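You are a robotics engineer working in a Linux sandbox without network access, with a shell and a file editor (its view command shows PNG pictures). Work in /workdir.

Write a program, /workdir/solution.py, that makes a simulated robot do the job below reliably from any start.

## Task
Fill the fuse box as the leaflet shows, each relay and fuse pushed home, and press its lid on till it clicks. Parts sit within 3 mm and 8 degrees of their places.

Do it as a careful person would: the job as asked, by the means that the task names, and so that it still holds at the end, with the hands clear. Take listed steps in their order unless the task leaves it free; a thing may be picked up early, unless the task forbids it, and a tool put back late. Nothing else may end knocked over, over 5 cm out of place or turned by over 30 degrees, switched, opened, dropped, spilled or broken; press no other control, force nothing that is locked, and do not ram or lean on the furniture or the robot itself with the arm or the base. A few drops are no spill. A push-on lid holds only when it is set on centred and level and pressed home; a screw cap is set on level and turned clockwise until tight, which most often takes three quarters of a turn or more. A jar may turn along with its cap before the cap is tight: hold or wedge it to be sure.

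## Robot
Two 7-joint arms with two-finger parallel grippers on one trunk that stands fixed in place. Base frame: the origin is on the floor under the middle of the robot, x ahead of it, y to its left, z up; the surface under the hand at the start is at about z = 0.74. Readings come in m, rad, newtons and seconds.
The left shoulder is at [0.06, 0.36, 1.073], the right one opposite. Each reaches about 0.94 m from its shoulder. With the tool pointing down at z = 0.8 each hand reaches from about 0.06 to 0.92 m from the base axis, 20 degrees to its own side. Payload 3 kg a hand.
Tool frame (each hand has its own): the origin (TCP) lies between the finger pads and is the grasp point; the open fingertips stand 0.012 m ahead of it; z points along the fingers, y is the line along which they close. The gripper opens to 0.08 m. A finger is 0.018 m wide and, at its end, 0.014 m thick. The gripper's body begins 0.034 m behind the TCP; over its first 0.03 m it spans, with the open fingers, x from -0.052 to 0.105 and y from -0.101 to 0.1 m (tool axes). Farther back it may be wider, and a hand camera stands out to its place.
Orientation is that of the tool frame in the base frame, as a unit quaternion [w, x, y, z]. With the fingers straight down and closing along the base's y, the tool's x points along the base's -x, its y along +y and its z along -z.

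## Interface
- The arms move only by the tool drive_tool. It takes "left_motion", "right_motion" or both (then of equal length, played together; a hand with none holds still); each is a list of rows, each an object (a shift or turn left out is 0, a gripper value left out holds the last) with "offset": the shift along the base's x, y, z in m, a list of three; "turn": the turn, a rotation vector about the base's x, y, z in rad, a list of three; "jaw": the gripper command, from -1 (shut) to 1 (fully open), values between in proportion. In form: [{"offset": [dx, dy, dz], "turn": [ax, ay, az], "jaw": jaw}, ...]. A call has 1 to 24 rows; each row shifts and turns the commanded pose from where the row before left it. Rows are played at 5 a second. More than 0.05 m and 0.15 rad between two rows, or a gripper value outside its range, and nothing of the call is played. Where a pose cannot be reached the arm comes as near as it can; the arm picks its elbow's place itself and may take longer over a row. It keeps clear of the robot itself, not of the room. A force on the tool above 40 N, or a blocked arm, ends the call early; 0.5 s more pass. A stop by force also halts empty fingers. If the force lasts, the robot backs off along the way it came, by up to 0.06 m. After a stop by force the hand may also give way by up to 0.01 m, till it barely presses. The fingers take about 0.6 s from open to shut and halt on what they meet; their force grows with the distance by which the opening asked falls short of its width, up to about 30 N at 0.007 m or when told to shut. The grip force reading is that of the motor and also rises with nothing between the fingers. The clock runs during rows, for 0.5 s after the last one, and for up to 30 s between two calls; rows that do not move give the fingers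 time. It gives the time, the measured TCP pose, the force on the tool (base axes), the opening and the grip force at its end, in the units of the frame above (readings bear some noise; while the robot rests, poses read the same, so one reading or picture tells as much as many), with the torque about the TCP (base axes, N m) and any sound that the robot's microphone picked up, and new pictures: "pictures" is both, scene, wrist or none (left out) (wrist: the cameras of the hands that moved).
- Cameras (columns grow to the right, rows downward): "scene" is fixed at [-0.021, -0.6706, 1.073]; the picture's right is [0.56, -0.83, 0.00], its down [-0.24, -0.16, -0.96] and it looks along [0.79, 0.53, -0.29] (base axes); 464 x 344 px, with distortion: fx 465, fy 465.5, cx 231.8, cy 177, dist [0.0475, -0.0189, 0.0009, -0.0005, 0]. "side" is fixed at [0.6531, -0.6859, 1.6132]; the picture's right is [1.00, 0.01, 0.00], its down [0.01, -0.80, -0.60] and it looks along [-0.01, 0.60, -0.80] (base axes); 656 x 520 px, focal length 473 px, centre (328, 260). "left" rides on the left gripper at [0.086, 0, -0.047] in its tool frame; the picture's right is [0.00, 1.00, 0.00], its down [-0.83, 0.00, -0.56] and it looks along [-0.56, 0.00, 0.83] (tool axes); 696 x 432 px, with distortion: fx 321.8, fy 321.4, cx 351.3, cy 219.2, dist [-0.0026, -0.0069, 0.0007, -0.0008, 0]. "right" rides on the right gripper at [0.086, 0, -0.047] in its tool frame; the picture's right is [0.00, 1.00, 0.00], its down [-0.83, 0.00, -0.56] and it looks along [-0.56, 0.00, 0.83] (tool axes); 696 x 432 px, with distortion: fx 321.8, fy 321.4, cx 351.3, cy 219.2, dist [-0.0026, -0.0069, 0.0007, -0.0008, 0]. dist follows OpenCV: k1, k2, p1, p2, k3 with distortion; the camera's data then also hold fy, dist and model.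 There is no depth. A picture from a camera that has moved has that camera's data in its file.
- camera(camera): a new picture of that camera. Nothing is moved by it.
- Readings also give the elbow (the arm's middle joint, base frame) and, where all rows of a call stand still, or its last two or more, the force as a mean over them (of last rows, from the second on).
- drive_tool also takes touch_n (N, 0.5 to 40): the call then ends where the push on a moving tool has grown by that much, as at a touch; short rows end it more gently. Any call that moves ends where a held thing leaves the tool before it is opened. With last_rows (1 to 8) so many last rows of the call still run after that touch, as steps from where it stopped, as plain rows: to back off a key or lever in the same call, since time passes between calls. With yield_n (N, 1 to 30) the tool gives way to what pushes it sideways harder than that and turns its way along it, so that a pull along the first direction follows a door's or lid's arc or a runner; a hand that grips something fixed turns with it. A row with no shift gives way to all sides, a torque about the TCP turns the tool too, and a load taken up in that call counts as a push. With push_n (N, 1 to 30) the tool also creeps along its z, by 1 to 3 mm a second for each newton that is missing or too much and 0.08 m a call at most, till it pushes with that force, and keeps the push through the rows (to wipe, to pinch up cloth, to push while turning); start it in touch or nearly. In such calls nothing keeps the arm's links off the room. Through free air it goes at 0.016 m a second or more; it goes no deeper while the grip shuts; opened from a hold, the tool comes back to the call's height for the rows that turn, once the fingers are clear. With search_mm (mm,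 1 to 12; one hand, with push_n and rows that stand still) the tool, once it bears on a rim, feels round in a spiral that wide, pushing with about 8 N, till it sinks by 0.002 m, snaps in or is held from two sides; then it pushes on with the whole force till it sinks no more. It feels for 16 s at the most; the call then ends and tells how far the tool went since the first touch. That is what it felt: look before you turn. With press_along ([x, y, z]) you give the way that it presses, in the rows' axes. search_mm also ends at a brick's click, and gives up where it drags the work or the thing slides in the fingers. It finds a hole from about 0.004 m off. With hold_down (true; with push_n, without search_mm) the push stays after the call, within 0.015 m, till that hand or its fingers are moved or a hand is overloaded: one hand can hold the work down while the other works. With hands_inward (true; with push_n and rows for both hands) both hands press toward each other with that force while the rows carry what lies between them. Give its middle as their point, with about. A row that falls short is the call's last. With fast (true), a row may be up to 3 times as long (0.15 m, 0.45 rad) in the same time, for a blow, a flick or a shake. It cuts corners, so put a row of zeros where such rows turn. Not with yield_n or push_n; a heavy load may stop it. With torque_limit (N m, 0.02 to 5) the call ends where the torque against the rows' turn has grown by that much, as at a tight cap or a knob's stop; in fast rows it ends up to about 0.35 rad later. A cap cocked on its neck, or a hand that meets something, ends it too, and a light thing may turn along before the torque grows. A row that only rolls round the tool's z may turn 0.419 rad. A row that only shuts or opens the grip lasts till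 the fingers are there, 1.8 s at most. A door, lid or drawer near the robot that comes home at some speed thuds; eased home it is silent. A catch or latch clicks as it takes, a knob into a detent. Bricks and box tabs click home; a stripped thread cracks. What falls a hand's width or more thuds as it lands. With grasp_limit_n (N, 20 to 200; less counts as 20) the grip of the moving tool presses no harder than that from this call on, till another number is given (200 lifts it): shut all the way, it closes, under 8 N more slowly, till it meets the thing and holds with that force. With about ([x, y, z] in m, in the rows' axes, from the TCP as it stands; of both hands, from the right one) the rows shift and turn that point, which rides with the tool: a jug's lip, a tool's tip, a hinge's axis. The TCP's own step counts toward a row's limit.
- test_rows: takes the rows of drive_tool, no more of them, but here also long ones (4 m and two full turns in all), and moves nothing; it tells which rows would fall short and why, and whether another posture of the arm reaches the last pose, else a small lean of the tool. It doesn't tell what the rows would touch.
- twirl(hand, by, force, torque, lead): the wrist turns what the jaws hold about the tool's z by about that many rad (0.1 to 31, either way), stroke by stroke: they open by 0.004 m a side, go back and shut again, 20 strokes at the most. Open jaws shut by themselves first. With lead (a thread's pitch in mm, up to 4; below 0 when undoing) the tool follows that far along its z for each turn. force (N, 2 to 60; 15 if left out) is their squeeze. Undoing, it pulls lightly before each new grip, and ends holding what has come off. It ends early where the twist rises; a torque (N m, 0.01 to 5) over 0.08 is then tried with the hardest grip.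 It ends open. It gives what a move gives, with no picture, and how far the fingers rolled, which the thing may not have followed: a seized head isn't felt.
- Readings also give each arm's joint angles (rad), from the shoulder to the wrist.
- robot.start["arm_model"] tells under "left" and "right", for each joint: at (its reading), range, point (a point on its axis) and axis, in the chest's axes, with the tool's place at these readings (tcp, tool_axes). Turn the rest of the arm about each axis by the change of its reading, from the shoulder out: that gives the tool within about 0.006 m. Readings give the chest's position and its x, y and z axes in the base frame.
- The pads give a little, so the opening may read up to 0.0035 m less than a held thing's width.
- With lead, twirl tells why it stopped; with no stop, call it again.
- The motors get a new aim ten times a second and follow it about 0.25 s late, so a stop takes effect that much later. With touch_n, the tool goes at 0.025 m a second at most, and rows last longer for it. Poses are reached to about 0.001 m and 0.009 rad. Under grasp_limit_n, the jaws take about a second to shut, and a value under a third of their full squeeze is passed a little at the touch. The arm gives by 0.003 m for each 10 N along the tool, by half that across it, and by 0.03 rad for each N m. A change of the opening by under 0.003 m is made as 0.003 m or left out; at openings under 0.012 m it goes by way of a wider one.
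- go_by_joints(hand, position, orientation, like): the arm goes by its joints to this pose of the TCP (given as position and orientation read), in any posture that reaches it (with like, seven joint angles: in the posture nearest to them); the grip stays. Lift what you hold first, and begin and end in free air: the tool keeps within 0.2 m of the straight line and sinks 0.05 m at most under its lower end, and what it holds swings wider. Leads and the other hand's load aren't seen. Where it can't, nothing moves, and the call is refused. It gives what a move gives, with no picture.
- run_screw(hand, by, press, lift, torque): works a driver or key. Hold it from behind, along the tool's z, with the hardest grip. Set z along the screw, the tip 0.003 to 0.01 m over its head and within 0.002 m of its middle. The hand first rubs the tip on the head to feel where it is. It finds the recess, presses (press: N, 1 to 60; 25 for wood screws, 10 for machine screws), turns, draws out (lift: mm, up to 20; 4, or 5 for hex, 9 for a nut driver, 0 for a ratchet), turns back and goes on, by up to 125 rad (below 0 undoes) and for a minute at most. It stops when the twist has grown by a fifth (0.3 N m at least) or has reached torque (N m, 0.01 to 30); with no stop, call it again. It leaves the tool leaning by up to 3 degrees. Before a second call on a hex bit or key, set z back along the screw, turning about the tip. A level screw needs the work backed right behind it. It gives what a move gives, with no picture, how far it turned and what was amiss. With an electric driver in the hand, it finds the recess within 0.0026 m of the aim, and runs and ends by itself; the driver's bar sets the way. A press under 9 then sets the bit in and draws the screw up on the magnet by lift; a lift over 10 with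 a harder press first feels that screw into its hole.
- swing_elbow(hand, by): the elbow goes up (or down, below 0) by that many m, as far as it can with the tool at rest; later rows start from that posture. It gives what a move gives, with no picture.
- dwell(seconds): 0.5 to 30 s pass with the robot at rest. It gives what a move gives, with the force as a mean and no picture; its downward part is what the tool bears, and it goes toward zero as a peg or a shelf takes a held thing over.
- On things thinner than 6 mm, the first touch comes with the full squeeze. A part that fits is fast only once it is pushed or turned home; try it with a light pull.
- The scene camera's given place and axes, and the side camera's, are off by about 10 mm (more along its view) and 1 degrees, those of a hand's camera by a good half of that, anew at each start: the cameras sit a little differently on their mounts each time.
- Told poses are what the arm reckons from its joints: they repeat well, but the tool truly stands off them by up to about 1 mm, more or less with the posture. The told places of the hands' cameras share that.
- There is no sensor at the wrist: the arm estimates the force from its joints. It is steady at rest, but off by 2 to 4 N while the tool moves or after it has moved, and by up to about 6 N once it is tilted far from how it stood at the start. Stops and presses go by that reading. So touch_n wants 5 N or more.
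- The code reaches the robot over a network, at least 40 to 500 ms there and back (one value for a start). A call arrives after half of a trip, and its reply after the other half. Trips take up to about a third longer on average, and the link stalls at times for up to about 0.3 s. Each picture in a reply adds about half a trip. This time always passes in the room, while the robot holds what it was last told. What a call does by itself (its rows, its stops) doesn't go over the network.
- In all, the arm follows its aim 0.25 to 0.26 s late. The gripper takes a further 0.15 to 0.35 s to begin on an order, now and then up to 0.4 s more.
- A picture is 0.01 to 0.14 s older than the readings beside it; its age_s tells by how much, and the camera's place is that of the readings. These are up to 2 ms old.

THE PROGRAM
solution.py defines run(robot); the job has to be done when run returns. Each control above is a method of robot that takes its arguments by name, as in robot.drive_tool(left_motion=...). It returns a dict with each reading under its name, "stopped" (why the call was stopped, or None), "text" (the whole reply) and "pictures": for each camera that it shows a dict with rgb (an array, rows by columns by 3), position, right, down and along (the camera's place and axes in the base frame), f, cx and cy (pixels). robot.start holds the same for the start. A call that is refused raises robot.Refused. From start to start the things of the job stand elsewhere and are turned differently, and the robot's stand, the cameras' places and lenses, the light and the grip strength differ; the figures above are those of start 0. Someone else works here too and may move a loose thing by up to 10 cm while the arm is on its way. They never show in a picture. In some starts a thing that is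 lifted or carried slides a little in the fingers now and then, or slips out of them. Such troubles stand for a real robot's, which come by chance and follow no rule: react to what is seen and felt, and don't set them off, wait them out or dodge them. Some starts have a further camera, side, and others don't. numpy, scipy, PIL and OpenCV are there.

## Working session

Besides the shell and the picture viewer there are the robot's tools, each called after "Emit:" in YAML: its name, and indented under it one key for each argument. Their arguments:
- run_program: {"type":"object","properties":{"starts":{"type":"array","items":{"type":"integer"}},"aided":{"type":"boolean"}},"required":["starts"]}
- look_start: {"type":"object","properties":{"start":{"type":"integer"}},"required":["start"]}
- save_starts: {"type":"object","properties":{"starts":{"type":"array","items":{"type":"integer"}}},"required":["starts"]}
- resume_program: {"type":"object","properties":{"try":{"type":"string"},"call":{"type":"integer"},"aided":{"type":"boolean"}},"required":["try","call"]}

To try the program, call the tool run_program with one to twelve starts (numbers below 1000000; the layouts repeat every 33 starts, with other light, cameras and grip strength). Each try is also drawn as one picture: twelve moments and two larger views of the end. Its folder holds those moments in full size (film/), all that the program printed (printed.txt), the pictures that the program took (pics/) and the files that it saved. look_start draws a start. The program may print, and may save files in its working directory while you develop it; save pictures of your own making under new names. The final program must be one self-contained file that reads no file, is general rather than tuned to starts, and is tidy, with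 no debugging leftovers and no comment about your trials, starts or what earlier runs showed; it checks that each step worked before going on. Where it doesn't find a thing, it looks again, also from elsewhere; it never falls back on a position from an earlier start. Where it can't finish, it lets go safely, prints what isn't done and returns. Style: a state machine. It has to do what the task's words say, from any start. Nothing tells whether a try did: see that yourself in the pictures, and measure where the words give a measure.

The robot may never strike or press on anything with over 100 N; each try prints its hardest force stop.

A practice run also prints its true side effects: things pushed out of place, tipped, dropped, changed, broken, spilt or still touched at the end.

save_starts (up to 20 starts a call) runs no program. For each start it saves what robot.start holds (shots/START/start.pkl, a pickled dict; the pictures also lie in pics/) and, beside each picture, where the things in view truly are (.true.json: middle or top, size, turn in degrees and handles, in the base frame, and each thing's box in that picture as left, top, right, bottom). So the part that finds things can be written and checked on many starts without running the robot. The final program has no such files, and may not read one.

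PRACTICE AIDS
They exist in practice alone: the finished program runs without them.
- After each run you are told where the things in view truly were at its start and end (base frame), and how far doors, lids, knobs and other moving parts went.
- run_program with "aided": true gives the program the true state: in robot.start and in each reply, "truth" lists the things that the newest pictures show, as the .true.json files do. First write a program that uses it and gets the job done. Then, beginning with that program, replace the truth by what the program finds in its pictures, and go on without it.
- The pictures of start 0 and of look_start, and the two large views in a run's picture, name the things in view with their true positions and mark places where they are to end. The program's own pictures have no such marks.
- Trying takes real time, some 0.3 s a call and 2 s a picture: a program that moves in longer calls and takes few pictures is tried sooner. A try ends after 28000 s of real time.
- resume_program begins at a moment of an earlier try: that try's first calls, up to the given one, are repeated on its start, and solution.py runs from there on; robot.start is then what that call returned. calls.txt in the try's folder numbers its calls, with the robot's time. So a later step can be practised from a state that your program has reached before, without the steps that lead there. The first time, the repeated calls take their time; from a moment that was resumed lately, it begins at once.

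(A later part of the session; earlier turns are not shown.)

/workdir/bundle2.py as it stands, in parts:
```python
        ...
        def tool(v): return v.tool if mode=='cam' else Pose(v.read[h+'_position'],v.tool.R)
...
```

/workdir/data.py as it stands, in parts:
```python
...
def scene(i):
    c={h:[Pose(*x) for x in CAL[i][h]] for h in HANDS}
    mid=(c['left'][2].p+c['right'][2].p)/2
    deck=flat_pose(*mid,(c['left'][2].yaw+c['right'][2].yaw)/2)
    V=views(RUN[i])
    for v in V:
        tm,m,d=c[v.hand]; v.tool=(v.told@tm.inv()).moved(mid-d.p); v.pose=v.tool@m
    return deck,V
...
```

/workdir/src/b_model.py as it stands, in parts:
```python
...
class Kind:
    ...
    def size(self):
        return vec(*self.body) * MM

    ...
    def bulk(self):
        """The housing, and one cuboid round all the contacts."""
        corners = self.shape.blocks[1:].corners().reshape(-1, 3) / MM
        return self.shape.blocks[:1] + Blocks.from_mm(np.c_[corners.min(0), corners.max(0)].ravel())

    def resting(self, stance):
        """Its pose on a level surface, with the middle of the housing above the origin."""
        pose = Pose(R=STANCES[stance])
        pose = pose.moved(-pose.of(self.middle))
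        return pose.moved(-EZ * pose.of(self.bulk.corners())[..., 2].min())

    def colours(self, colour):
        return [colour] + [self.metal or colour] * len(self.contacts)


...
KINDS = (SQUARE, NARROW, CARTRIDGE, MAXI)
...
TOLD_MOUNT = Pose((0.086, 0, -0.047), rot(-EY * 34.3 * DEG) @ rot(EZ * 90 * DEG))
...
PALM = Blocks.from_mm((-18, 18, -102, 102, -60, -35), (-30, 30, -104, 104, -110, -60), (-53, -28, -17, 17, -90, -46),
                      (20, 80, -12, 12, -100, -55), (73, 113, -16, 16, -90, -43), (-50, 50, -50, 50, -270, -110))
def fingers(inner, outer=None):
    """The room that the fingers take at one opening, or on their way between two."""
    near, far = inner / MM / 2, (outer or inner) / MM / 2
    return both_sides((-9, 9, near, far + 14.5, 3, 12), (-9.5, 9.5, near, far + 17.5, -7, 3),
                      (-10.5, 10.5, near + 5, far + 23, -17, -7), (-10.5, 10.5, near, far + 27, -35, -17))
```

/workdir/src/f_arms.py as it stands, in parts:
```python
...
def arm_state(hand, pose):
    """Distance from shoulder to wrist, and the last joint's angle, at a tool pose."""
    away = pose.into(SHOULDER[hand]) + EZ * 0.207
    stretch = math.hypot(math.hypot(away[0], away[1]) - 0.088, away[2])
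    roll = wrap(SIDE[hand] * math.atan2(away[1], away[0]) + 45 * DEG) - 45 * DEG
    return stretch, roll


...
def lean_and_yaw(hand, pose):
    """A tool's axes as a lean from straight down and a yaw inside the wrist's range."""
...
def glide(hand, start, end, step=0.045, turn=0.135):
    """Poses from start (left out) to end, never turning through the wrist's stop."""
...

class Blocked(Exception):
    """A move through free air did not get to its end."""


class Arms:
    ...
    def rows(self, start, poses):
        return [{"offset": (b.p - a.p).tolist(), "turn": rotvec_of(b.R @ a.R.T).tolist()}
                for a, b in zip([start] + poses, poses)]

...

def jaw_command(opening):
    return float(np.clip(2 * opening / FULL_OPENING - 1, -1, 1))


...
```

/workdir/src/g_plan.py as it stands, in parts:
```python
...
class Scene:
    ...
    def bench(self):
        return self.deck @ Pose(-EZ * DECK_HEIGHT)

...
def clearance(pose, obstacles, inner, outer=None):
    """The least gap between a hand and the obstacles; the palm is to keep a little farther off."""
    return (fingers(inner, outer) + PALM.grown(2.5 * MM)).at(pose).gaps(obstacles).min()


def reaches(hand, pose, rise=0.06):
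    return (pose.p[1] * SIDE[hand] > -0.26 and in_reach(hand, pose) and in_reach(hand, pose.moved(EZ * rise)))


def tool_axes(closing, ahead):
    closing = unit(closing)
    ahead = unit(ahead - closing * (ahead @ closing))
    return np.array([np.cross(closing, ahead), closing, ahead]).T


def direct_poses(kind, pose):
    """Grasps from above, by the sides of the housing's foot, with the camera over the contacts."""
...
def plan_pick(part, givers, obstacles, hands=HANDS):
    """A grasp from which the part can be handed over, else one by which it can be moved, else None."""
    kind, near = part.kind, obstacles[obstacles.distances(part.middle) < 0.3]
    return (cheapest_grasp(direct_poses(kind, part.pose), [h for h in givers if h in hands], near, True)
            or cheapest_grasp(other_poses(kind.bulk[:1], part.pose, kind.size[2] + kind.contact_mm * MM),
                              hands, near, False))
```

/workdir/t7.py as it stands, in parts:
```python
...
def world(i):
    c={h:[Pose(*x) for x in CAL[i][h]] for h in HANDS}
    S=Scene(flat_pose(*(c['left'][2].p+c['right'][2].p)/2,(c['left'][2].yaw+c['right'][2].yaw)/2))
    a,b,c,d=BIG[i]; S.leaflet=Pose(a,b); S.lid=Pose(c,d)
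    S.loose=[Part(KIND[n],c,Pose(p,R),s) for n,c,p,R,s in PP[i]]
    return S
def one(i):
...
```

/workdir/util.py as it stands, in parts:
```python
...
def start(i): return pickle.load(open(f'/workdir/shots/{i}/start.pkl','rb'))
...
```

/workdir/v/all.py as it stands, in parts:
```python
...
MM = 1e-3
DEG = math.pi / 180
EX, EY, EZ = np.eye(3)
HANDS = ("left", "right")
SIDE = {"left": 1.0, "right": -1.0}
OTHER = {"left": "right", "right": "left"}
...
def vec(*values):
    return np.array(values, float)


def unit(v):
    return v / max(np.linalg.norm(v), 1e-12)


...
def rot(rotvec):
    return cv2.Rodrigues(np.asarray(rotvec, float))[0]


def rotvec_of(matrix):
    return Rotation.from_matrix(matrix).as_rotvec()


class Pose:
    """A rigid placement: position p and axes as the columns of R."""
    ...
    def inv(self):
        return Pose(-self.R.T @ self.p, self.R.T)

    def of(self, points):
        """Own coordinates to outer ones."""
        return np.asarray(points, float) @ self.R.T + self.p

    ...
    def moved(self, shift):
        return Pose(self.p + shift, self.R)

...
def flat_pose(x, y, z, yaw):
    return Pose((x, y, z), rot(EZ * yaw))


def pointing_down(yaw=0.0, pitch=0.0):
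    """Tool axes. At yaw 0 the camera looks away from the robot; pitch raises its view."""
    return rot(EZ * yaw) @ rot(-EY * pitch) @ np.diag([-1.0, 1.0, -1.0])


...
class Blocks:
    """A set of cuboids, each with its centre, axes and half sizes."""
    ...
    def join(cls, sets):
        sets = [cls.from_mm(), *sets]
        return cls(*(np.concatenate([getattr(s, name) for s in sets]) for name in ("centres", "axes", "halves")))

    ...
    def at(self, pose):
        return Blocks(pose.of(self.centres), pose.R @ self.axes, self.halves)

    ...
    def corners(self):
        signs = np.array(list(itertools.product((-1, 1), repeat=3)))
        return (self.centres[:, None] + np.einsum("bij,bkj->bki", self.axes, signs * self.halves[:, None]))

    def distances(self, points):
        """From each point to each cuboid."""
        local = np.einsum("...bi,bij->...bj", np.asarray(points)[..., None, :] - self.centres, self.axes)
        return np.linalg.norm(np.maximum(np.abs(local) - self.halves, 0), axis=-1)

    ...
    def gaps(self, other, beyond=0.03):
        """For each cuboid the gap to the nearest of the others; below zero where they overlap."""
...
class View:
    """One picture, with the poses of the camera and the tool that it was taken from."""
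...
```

```bash
cd /workdir && tail -n 62 runs/006_start0/solution.py | cut -c1-260; grep -n -i -E "snap|ins|push" runs/006_start0/log.txt | cut -c1-230 | head -50
```

```text
    along /= np.maximum(np.linalg.norm(along, axis=-1, keepdims=True), 1e-9)
    return pixels, np.stack([-along[..., 1], along[..., 0]], -1)
import sys; sys.path.insert(0,'/workdir/src')
import pickle
LOG=open('log.txt','w')
def log(*a): print(*a,file=LOG,flush=True)
np.set_printoptions(suppress=True,linewidth=200,precision=2)
def qmat(q): return Rotation.from_quat([q[1],q[2],q[3],q[0]]).as_matrix()
class X:
    def __init__(s,robot):
        s.r=robot; s.last=robot.start; s.shots=[]; s.cmd={h:s.pose(h) for h in HANDS}
    def pose(s,h): return Pose(s.last[h+'_position'],qmat(s.last[h+'_orientation']))
    def rows(s,h,T,n=None):
        d=T.p-s.cmd[h].p; w=rotvec_of(T.R@s.cmd[h].R.T)
        n=n or max(1,int(np.ceil(max(np.linalg.norm(d)/.04,np.linalg.norm(w)/.13))))
        return [{'offset':(d/n).tolist(),'turn':(w/n).tolist()} for _ in range(n)]
    def say(s,what,h):
        L=s.last; log(what,h,L['clock'],np.array(L[h+'_position'])*1e3,'F',L[h+'_force'],'w',L[h+'_gripper_width'],L[h+'_grasp_force'],L['stopped'],{k:v for k,v in L.items() if not k.startswith(('left','right','chest')) and k not in('text','pictures','clock','
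    def go(s,h,T,n=None,**k):
        rows=s.rows(h,T,n)
        for i in range(0,len(rows),24): s.last=s.r.drive_tool(**{h+'_motion':rows[i:i+24]},**k)
        s.cmd[h]=s.pose(h) if s.last['stopped'] or 'push_n' in k else T
        s.say('go %s'%((s.pose(h).p-T.p)*1e3),h)
    def jaw(s,h,w,**k):
        s.last=s.r.drive_tool(**{h+'_motion':[{'jaw':w/.04-1}]},**k); s.say('jaw',h)
    def shot(s,c,tag=''):
        d=dict(s.r.camera(camera=c)['pictures'][c]); d['cam']=c; d['tag']=tag
        d['read']={k:v for k,v in s.last.items() if k not in('pictures','text')}
        s.shots.append(d); pickle.dump(s.shots,open('shots.pkl','wb'))
def run(robot):
    x=X(robot)
    x.go('right',Pose([0.45,-0.4,1.0],pointing_down()))
    jobs=[('left',(0.673,0.345),-75,.028,.028,25,12,3,23,'perp',(44,81),.028,0),
          ('left',(0.492,-0.003),242,.023,.0155,25,12,1,25,'same',(0,66),.023,0),
          ('left',(0.503,-0.127),102,.014,.012,19,8,-2.5,21,'perp',(0,-21),.012,1.5),
          ('right',(0.658,-0.46),88,.029,.009,21.5,12.5,1.5,21.5,'perp',(-44,-18),.009,0)]
    for A,c,pins,w,hgt,body,pin,az,bz,mode,sock,wb,err in jobs:
        B=OTHER[A]; s=SIDE[A]
        d=vec(math.cos(pins*DEG),math.sin(pins*DEG),0)
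        o=vec(*c,.74+hgt/2)+d*(body-pin)/2*MM
        yaw=wrap(pins*DEG+math.pi)
        G=Pose(o-d*az*MM,pointing_down(yaw)); G.p[2]=.7535 if hgt<.02 else .757
        dz=G.p[2]-o[2]
        x.go(A,Pose(G.p+EZ*.12,pointing_down(yaw/2)));x.go(A,G.moved(EZ*.05)); x.jaw(A,w+.012); x.shot(A,'pre')
        x.go(A,G,touch_n=10); x.jaw(A,0); x.go(A,G.moved(EZ*.15)); x.shot(A,'held')
        x.go(A,Pose([.47,s*.1,.95],pointing_down(yaw/2-s*.5)))
        H=Pose([.47,0,.92],rot(-EX*s*45*DEG)@pointing_down(-s*90*DEG))
        x.go(A,H)
        RB=rot(EX*s*45*DEG)@pointing_down(s*90*DEG if mode=='same' else 0)
        T=Pose(H.of([-(bz-az)*MM,0,dz]),RB)
        x.go(B,T.moved(-RB[:,2]*.12)); x.jaw(B,wb+.008); x.go(B,T.moved(-RB[:,2]*.03)); x.shot(B,'near');x.shot(A,'near')
        x.go(B,T,touch_n=8); x.jaw(B,0); x.say('both',A); x.shot(B,'both');x.shot(A,'both')
        x.jaw(A,w+.012); x.go(B,T.moved(-RB[:,2]*.06)); x.shot(B,'got')
        x.go(A,Pose([.45,s*.35,1.0],pointing_down()))
        I=Pose([.635+sock[0]*MM+err*MM,-.05+sock[1]*MM,.79+bz*MM],pointing_down(s*90*DEG))
        x.go(B,I.moved(EZ*.08)); x.go(B,I.moved(EZ*(pin+3)*MM)); x.shot(B,'over')
        for k in range(int(pin/2)+4):
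            x.go(B,I.moved(EZ*(pin+1-2*k)*MM),n=2)
            if x.last['stopped'] or x.last[B+'_force'][2]>28: break
        log(x.last['text']); x.shot(B,'in')
        x.jaw(B,wb+.005); x.go(B,I.moved(EZ*.08)); x.shot(B,'done')
        x.go(B,Pose([.45,-s*.35,1.0],pointing_down()))
82:go [0.5 1.4 6.5] right 127.8 [635.5  17.4 816.5] F [-1.7, -2.8, 15.1] w 0.0223 30.0 None {'heard': 'snap'}
103:heard: snap
132:go [ 0.3 -1.   5.6] right 187.9 [636.8 -72.  813.6] F [-5.9, -6.2, 14.2] w 0.0113 30.0 None {'heard': 'snap'}
184:go [ 0.3 -1.3  2.9] left 254.6 [591.3 -69.3 811.9] F [-2.4, 0.8, 10.3] w 0.0081 30.8 None {'heard': 'snap'}
```

```bash
cd /workdir && sed -n '4,9p;20,34p;72,85p;126,133p' runs/006_start0/log.txt | cut -c1-150; sed -n 86,104p runs/006_start0/log.txt | cut -c1-160; cat runs/006_start0/printed.txt | head -20
```

```text
jaw left 8.6 [674.6 341.6 807.3] F [-0.7, -0.5, 1.7] w 0.04 0.0 None {}
go [ 0.39 -0.52  0.5 ] left 12.1 [674.3 341.1 757.5] F [0.5, -1.1, 1.6] w 0.04 0.1 None {}
jaw left 13.4 [674.  341.1 757. ] F [0.8, -0.9, 1.3] w 0.0275 29.8 None {}
go [-0.01 -0.12  1.  ] left 15.2 [673.9 341.5 908. ] F [-0.3, -0.4, 0.3] w 0.0275 30.5 None {}
go [ 0.6 -0.2  0.7] left 18.9 [470.6  99.8 950.7] F [1.3, 0.7, 0.2] w 0.0275 29.8 None {}
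go [ 1.  -0.6 -0.5] left 23.2 [471.   -0.6 919.5] F [0.8, 0.0, -0.7] w 0.0275 30.1 None {}
go [-0.3  0.5  0.8] right 47.5 [678.7  31.5 828.8] F [-3.1, -0.6, 1.6] w 0.0273 29.3 None {}
go [0.  0.2 1.3] right 49.4 [679.   31.2 827.3] F [-2.4, -2.8, 4.5] w 0.0273 29.8 None {}
go [ 0.3 -0.2  1.2] right 50.6 [679.3  30.8 825.2] F [1.5, -2.3, 3.1] w 0.0273 29.9 None {}
go [ 0.2 -0.1  2.4] right 51.9 [679.2  30.9 824.4] F [0.6, -3.2, 5.7] w 0.0273 30.6 None {}
go [ 0.2 -0.1  3.7] right 53.2 [679.2  30.9 823.7] F [-1.6, -3.9, 8.1] w 0.0273 30.2 None {}
go [ 0.3 -0.3  5. ] right 54.5 [679.3  30.7 823. ] F [-3.5, -4.1, 10.8] w 0.0273 30.5 None {}
go [ 0.3 -0.3  6.6] right 55.8 [679.3  30.7 822.6] F [-4.4, -4.8, 13.0] w 0.0273 30.3 None {}
go [ 0.  -0.1  8.1] right 57.1 [679.   30.9 822.1] F [-5.8, -5.7, 16.5] w 0.0273 30.3 None {}
go [ 0.  -0.1  9.8] right 58.4 [679.   30.9 821.8] F [-6.9, -6.4, 18.9] w 0.0273 29.9 None {}
go [ 0.3 -0.2 11.1] right 59.7 [679.3  30.8 821.1] F [-8.0, -7.2, 21.6] w 0.0273 29.8 None {}
go [ 0.3 -0.3 12.8] right 61.0 [679.3  30.7 820.8] F [-9.2, -7.9, 24.1] w 0.0273 29.7 None {}
clock: 61.0
left_position: [0.4503, 0.349, 0.9995]
left_orientation: [0.002, 0.0, 1.0, 0.002]
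left_force: [0.6, 0.0, 0.0]
go [0.1 0.9 0.7] right 114.3 [635.1  16.9 830.7] F [-1.3, -0.8, 2.6] w 0.0223 30.0 None {}
go [-0.2  0.5  0.2] right 116.2 [634.8  16.5 828.2] F [-0.1, -0.4, 3.3] w 0.0223 29.5 None {}
go [1.  0.4 0.9] right 117.5 [636.   16.4 826.9] F [2.5, -0.3, 4.8] w 0.0223 30.2 None {}
go [0.8 0.5 2.2] right 118.8 [635.8  16.5 826.2] F [4.5, 0.5, 6.8] w 0.0223 29.7 None {}
go [0.6 1.  3.2] right 120.1 [635.6  17.  825.2] F [2.7, 1.0, 8.2] w 0.0223 30.4 None {}
go [0.8 1.1 3.1] right 121.3 [635.8  17.1 823.1] F [0.8, 0.0, 5.8] w 0.0223 30.2 None {}
go [0.8 1.1 4.6] right 122.7 [635.8  17.1 822.6] F [1.2, -0.1, 8.0] w 0.0223 30.1 None {}
go [0.5 1.2 5.4] right 124.0 [635.5  17.2 821.4] F [0.3, -1.6, 11.5] w 0.0223 29.8 None {}
go [0.5 1.3 6.9] right 125.2 [635.5  17.3 820.9] F [-0.2, -2.0, 13.7] w 0.0223 29.5 None {}
go [0.8 1.6 8.7] right 126.5 [635.8  17.6 820.7] F [-1.0, -3.0, 16.5] w 0.0223 29.8 None {}
go [0.5 1.4 6.5] right 127.8 [635.5  17.4 816.5] F [-1.7, -2.8, 15.1] w 0.0223 30.0 None {'heard': 'snap'}
clock: 127.8
left_position: [0.4505, 0.3499, 0.9998]
left_orientation: [0.0, 0.0, 1.0, 0.001]
go [ 0.3 -0.8  2.4] right 180.1 [636.8 -71.8 822.4] F [-4.2, -2.5, 5.6] w 0.0113 30.5 None {}
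go [ 0.4 -1.1  2.4] right 181.4 [636.9 -72.1 820.4] F [-3.2, -2.2, 6.7] w 0.0113 30.2 None {}
go [ 0.5 -1.   4. ] right 182.7 [637. -72. 820.] F [-6.4, -4.5, 10.9] w 0.0113 29.8 None {}
go [ 0.2 -1.   5.5] right 184.0 [636.7 -72.  819.5] F [-4.7, -3.7, 13.0] w 0.0113 30.0 None {}
go [ 0.3 -1.   6. ] right 185.3 [636.8 -72.  818. ] F [-4.1, -3.6, 14.2] w 0.0113 30.0 None {}
go [ 0.3 -1.   7.4] right 186.6 [636.8 -72.  817.4] F [-4.9, -4.6, 16.8] w 0.0113 29.9 None {}
go [ 0.3 -1.   5.6] right 187.9 [636.8 -72.  813.6] F [-5.9, -6.2, 14.2] w 0.0113 30.0 None {'heard': 'snap'}
go [ 0.2 -1.   7.6] right 189.2 [636.7 -72.  813.6] F [-5.3, -5.6, 17.3] w 0.0113 29.8 None {}
left_force: [0.1, -0.5, 1.2]
left_torque: [0.01, 0.2, 0.08]
left_gripper_width: 0.0354
left_grasp_force: 0.1
left_joint angles: [-0.29, -0.4, 0.323, 2.667, 0.161, 0.862, -0.096]
left_elbow: [0.019, 0.32, 1.3951]
right_position: [0.6355, 0.0174, 0.8165]
right_orientation: [0.0, 0.708, -0.706, 0.001]
right_force: [-1.7, -2.8, 15.1]
right_torque: [0.19, -0.22, 0.21]
right_gripper_width: 0.0223
right_grasp_force: 30.0
right_joint angles: [2.862, -1.304, -1.93, 1.543, -1.278, 1.232, -0.41]
right_elbow: [0.382, -0.3721, 1.1278]
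right joints allow a turn about the tool's z of: [2.443, -3.142]
chest position: [-0.0002, -0.0001, 1.073]
chest axes: [[1.0, 0.0, 0.0003], [0.0, 1.0, 0.0], [-0.0003, 0.0, 1.0]]
heard: snap
jaw right 130.1 [635.4  17.3 816.4] F [-0.9, -1.1, 2.8] w 0.0284 0.0 None {}
```

```bash
cd /workdir && python - <<'E'
s=open('src/f_arms.py').read()
a=s.index('class Blocked'); b=s.index('def jaw_command')
s=s[:a]+'''class Interrupted(Exception):
    """A move through free air did not get to its end."""


class Arms:
    """The robot's controls, in the frame that the calibrated cameras measure in."""

    def __init__(self, robot):
        self.robot, self.reading = robot, robot.start
        self.mounting = {hand: (TOLD_MOUNT, TOLD_MOUNT, np.zeros(3)) for hand in HANDS}
        self.bias = {hand: np.zeros(3) for hand in HANDS}
        self.ordered = {hand: self.told(hand) for hand in HANDS}
        self.clicks = 0

    def told(self, hand):
        w, x, y, z = self.reading[hand + "_orientation"]
        return Pose(self.reading[hand + "_position"], Rotation.from_quat([x, y, z, w]).as_matrix())

    def pose(self, hand):
        return self.told(hand).moved(self.bias[hand])

    def aim(self, hand):
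        return self.ordered[hand].moved(self.bias[hand])

    def opening(self, hand):
        return self.reading[hand + "_gripper_width"]

    def force(self, hand):
        return np.array(self.reading[hand + "_force"], float)

    def look(self, hand):
        picture = self.robot.camera(camera=hand)["pictures"][hand]
        view = View(picture, hand, self.opening(hand)).place(*self.mounting[hand])
        self.bias[hand] = view.tool.p - self.told(hand).p
        return view

    def play(self, motions, **options):
        self.reading = self.robot.drive_tool(**{hand + "_motion": rows for hand, rows in motions.items()}, **options)
        heard = str(self.reading.get("heard", ""))
        self.clicks += "snap" in heard or "click" in heard
        return self.reading["stopped"]

    def follow(self, paths, opening=None, step=0.045, **options):
        """Leads each hand through its list of poses. Returns why it stopped early, if it did."""
        motions = {}
        for hand, path in paths.items():
            stops = [self.aim(hand)] + path
            poses = stops[:1] + [pose for a, b in zip(stops, stops[1:]) for pose in glide(hand, a, b, step)]
            motions[hand] = [{"offset": (b.p - a.p).tolist(), "turn": rotvec_of(b.R @ a.R.T).tolist()}
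                             for a, b in zip(poses, poses[1:])]
            if opening is not None:
                motions[hand][0]["jaw"] = jaw_command(opening)
        length = max(len(rows) for rows in motions.values())
        motions = {hand: rows + [{}] * (length - len(rows)) for hand, rows in motions.items()}
        stopped = None
        for first in range(0, length, 24):
            stopped = stopped or self.play({h: rows[first:first + 24] for h, rows in motions.items()}, **options)
        for hand, path in paths.items():
            if not stopped and np.linalg.norm(self.pose(hand).p - path[-1].p) > 25 * MM:
                stopped = "fell short"
            self.ordered[hand] = self.told(hand) if stopped or "push_n" in options else path[-1].moved(-self.bias[hand])
        return stopped

    def go(self, hand, *path, **options):
        stopped = self.follow({hand: list(path)}, **options)
        if stopped:
            raise Interrupted(stopped)

    def rise(self, hand, height, **options):
        self.go(hand, self.aim(hand).moved(EZ * height), **options)

    def set_opening(self, hand, opening):
        self.play({hand: [{"jaw": jaw_command(opening)}]})
        return self.opening(hand)


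'''+s[b:]
open('src/f_arms.py','w').write(s)
s=open('src/b_model.py').read()
s=s.replace('''    def colours(self, colour):''','''    def equals(self, pose):
        """The poses that look the same as a given one."""
        count = 4 if self.body[0] == self.body[1] else 2
        return [pose @ flat_pose(0, 0, 0, 2 * math.pi * k / count) for k in range(count)]

    def colours(self, colour):''')
open('src/b_model.py','w').write(s)
s=open('src/g_plan.py').read()
s+='''

def hand_blocks(pose, opening, load):
    return Blocks.join([fingers(opening), PALM, load]).at(pose)


def plan_route(hand, start, goal, opening, load, obstacles, deck):
    """Poses from one place in free air to another: straight if that is clear, else higher, else by the front."""
    best = (-np.inf, None)
    ends = min(hand_blocks(pose, opening, load).gaps(obstacles).min() for pose in (start, goal))
    for by_front, lift in itertools.product((False, True), (None, 0.0, 0.05, 0.12)):
        level = max(start.p[2], goal.p[2]) + (lift or 0)
        first, last = (Pose((*pose.p[:2], level), pose.R) for pose in (start, goal))
        front = vec(max(deck.p[0] - 0.12, 0.5), np.clip((start.p[1] + goal.p[1]) / 2, -0.35, 0.35), level)
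        path = [first, *([Pose(front, start.R), Pose(front, goal.R)] if by_front else []), last, goal]
        path = [goal] if lift is None else path
        path = [b for a, b in zip([start] + path, path)
                if np.linalg.norm(b.p - a.p) > 0.1 * MM or not np.allclose(a.R, b.R, atol=1e-3)] or [goal]
        poses = [pose for a, b in zip([start] + path, path) for pose in glide(hand, a, b, 0.025)]
        gap = Blocks.join(hand_blocks(pose, opening, load) for pose in poses).gaps(obstacles).min()
        gap -= max(max(arm_state(hand, pose)[0] for pose in poses) - 0.715, 0)
        if gap >= min(20 * MM, ends - 1 * MM):
            return path
        best = max(best, (gap, path), key=lambda item: item[0])
    return best[1]


def levelled(kind, pose):
    """How a part that is held at a pose is best laid down: the axes it is let go with, and
    the stance it comes to rest in. One that stands on end is tipped over."""
    up = np.abs(pose.R[2]).argmax()
    top = pose.R[:, up] * np.sign(pose.R[2, up])
    axis = np.cross(top, EZ)
    return rot(unit(axis) * math.asin(min(np.linalg.norm(axis), 1))) @ pose.R, up


def plan_put_down(hand, tool, part, held, opening, givers, scene):
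    """A tool pose that lays a held part on a free spot from which a giver can take it directly."""
    kind, obstacles = part.kind, scene.obstacles(part)
    standing = obstacles[obstacles.corners()[..., 2].max(1) > scene.bench.p[2] + 1 * MM]
    axes, up = levelled(kind, tool @ held)
    grip = Pose(R=axes @ held.R.T)
    if up == 2:
        grip = Pose(R=pointing_down(0, -55 * DEG))
    lowest = min(kind.bulk.at(grip @ held).corners()[..., 2].min(),
                 hand_blocks(grip, opening, Blocks.join([])).corners()[..., 2].min() - 1 * MM)
    options = []
    for x, y, turn in itertools.product(np.arange(-0.27, -0.13, 0.025), np.arange(-0.3, 0.31, 0.03), range(0, 360, 20)):
        pose = flat_pose(scene.deck.p[0] + x, y, scene.bench.p[2] - lowest, turn * DEG) @ grip
        swing = abs(lean_and_yaw(hand, pose)[1] - lean_and_yaw(hand, tool)[1])
        options.append((np.linalg.norm(pose.p - tool.p) + 0.04 * swing + 1.5 * abs(x + 0.2), pose))
    options = [pose for _, pose in sorted(options, key=lambda item: item[0])
               if reaches(hand, pose) and well_placed(hand, pose)]
    for room in (30 * MM, 15 * MM, 5 * MM):
        for pose in options:
            laid = pose @ held
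            if standing.distances(laid.of(kind.middle)).min() < room + 20 * MM:
                continue
            picks = [pick for _, pick, _, _ in direct_poses(kind, laid)][:1]
            if all(any(reaches(giver, pick) and well_placed(giver, pick) for giver in givers)
                   and clearance(pick, standing, 0.045) > room / 3 for pick in picks):
                if clearance(pose, standing, opening) > room / 3:
                    return pose
    return None


def well_placed(hand, pose):
    """Whether the wrist is well away from its stops and from the trunk."""
    stretch, roll = arm_state(hand, pose)
    return 0.33 < stretch < 0.68 and -165 * DEG < roll < 70 * DEG and pose.of(-EZ * 0.2)[0] > 0.3


def plan_handover(giver, kind, held, deck):
    """Poses of the giver and the taker, and the part's pose in the taker's hand; None if they would touch."""
    taker, side = OTHER[giver], SIDE[giver]
    place = vec(deck.p[0] - 0.175, 0, deck.p[2] + 0.11)
    offer = Pose(place, rot(-EX * side * 45 * DEG) @ pointing_down(-side * 90 * DEG))
    width = 2 * np.abs(held.R[1]) @ kind.bulk.halves[0]
    giving = (fingers(width) + PALM).at(offer)
    choices = sorted(kind.equals(held), key=lambda pose: round(abs(pose.R[1, 0])))
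    for higher, choice in itertools.product(vec(0, 1.5, 3) * MM, choices):
        grip = Pose(EZ * (kind.taker_mm * MM + higher), tool_axes(EX, -EZ))
        take = offer @ choice @ grip
        if well_placed(taker, take) and take.R[2, 2] < -0.4 and take.R[2, 0] > -0.4:
            if (fingers(kind.size[0], kind.size[0] + 8 * MM) + PALM).at(take).gaps(giving).min() > -0.3 * MM:
                return offer, take, grip.inv()
    return None
'''
open('src/g_plan.py','w').write(s)
E
cat > t10.py <<'E'
from t7 import *
S=world(0)
for k in KINDS:
  for st in ('x up','y up'):
    for giver in HANDS:
      P=Pose((.45,0,.74))@k.resting(st)
      _,G,w,_=next(direct_poses(k,P)); held=G.inv()@P
      r=plan_handover(giver,k,held,S.deck)
      if r is None: print(k.name,st,giver,None); continue
      o,t,h=r
      print(k.name,st,giver,(held.p/MM).round(1),(h.p/MM).round(1),'camdir',t.R[:,0].round(1),'roll %.0f %.0f'%(arm_state(giver,o)[1]/DEG,arm_state(OTHER[giver],t)[1]/DEG),'gap %.1f'%((fingers(k.size[0],k.size[0]+.008)+PALM).at(t).gaps((fingers(w)+PALM).at(o)).min()/MM))
p=S.loose[3]; g=plan_pick(p,HANDS,S.obstacles(p)); t=time.time()
print(plan_put_down(g.hand,g.pose,p,g.pose.inv()@p.pose,.04,HANDS,S).p,time.time()-t); t=time.time()
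print([q.p for q in plan_route('left',Pose((.36,.6,.98),pointing_down()),Pose((.75,.1,.82),pointing_down(-3,-.5)),.04,Blocks.join([]),S.obstacles(),S.deck)],time.time()-t)
E
python t10.py
```

```text
square relay x up left [3. 0. 5.] [ 0.  0. 24.] camdir [-1. -0.  0.] roll -72 18 gap 3.0
square relay x up right [3. 0. 5.] [ 0.  0. 24.] camdir [ 1. -0. -0.] roll -72 -162 gap 3.0
square relay y up left [3. 0. 5.] [ 0.  0. 24.] camdir [-1. -0.  0.] roll -72 18 gap 3.0
square relay y up right [3. 0. 5.] [ 0.  0. 24.] camdir [ 1. -0.  0.] roll -72 -162 gap 3.0
narrow relay x up left [0.5 0.  2.7] [ 0.   0.  25.5] camdir [-1. -0.  0.] roll -72 18 gap 2.5
narrow relay x up right [0.5 0.  2.7] [ 0.   0.  25.5] camdir [ 1. -0. -0.] roll -72 -162 gap 2.5
narrow relay y up left None
narrow relay y up right None
cartridge fuse x up left [-2.5  0.   8.2] [ 0.   0.  21.5] camdir [-1. -0.  0.] roll -72 17 gap 1.5
cartridge fuse x up right [-2.5  0.   8.2] [ 0.   0.  21.5] camdir [ 1. -0. -0.] roll -72 -163 gap 1.5
cartridge fuse y up left None
cartridge fuse y up right None
maxi fuse x up left [0.5 0.  9.7] [ 0.   0.  21.5] camdir [-1. -0.  0.] roll -72 17 gap 3.0
maxi fuse x up right [0.5 0.  9.7] [ 0.   0.  21.5] camdir [ 1. -0. -0.] roll -72 -163 gap 3.0
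maxi fuse y up left None
maxi fuse y up right None
[ 0.465 -0.3    0.757] 0.23481345176696777
[array([0.75, 0.1 , 0.82])] 0.006674528121948242
```

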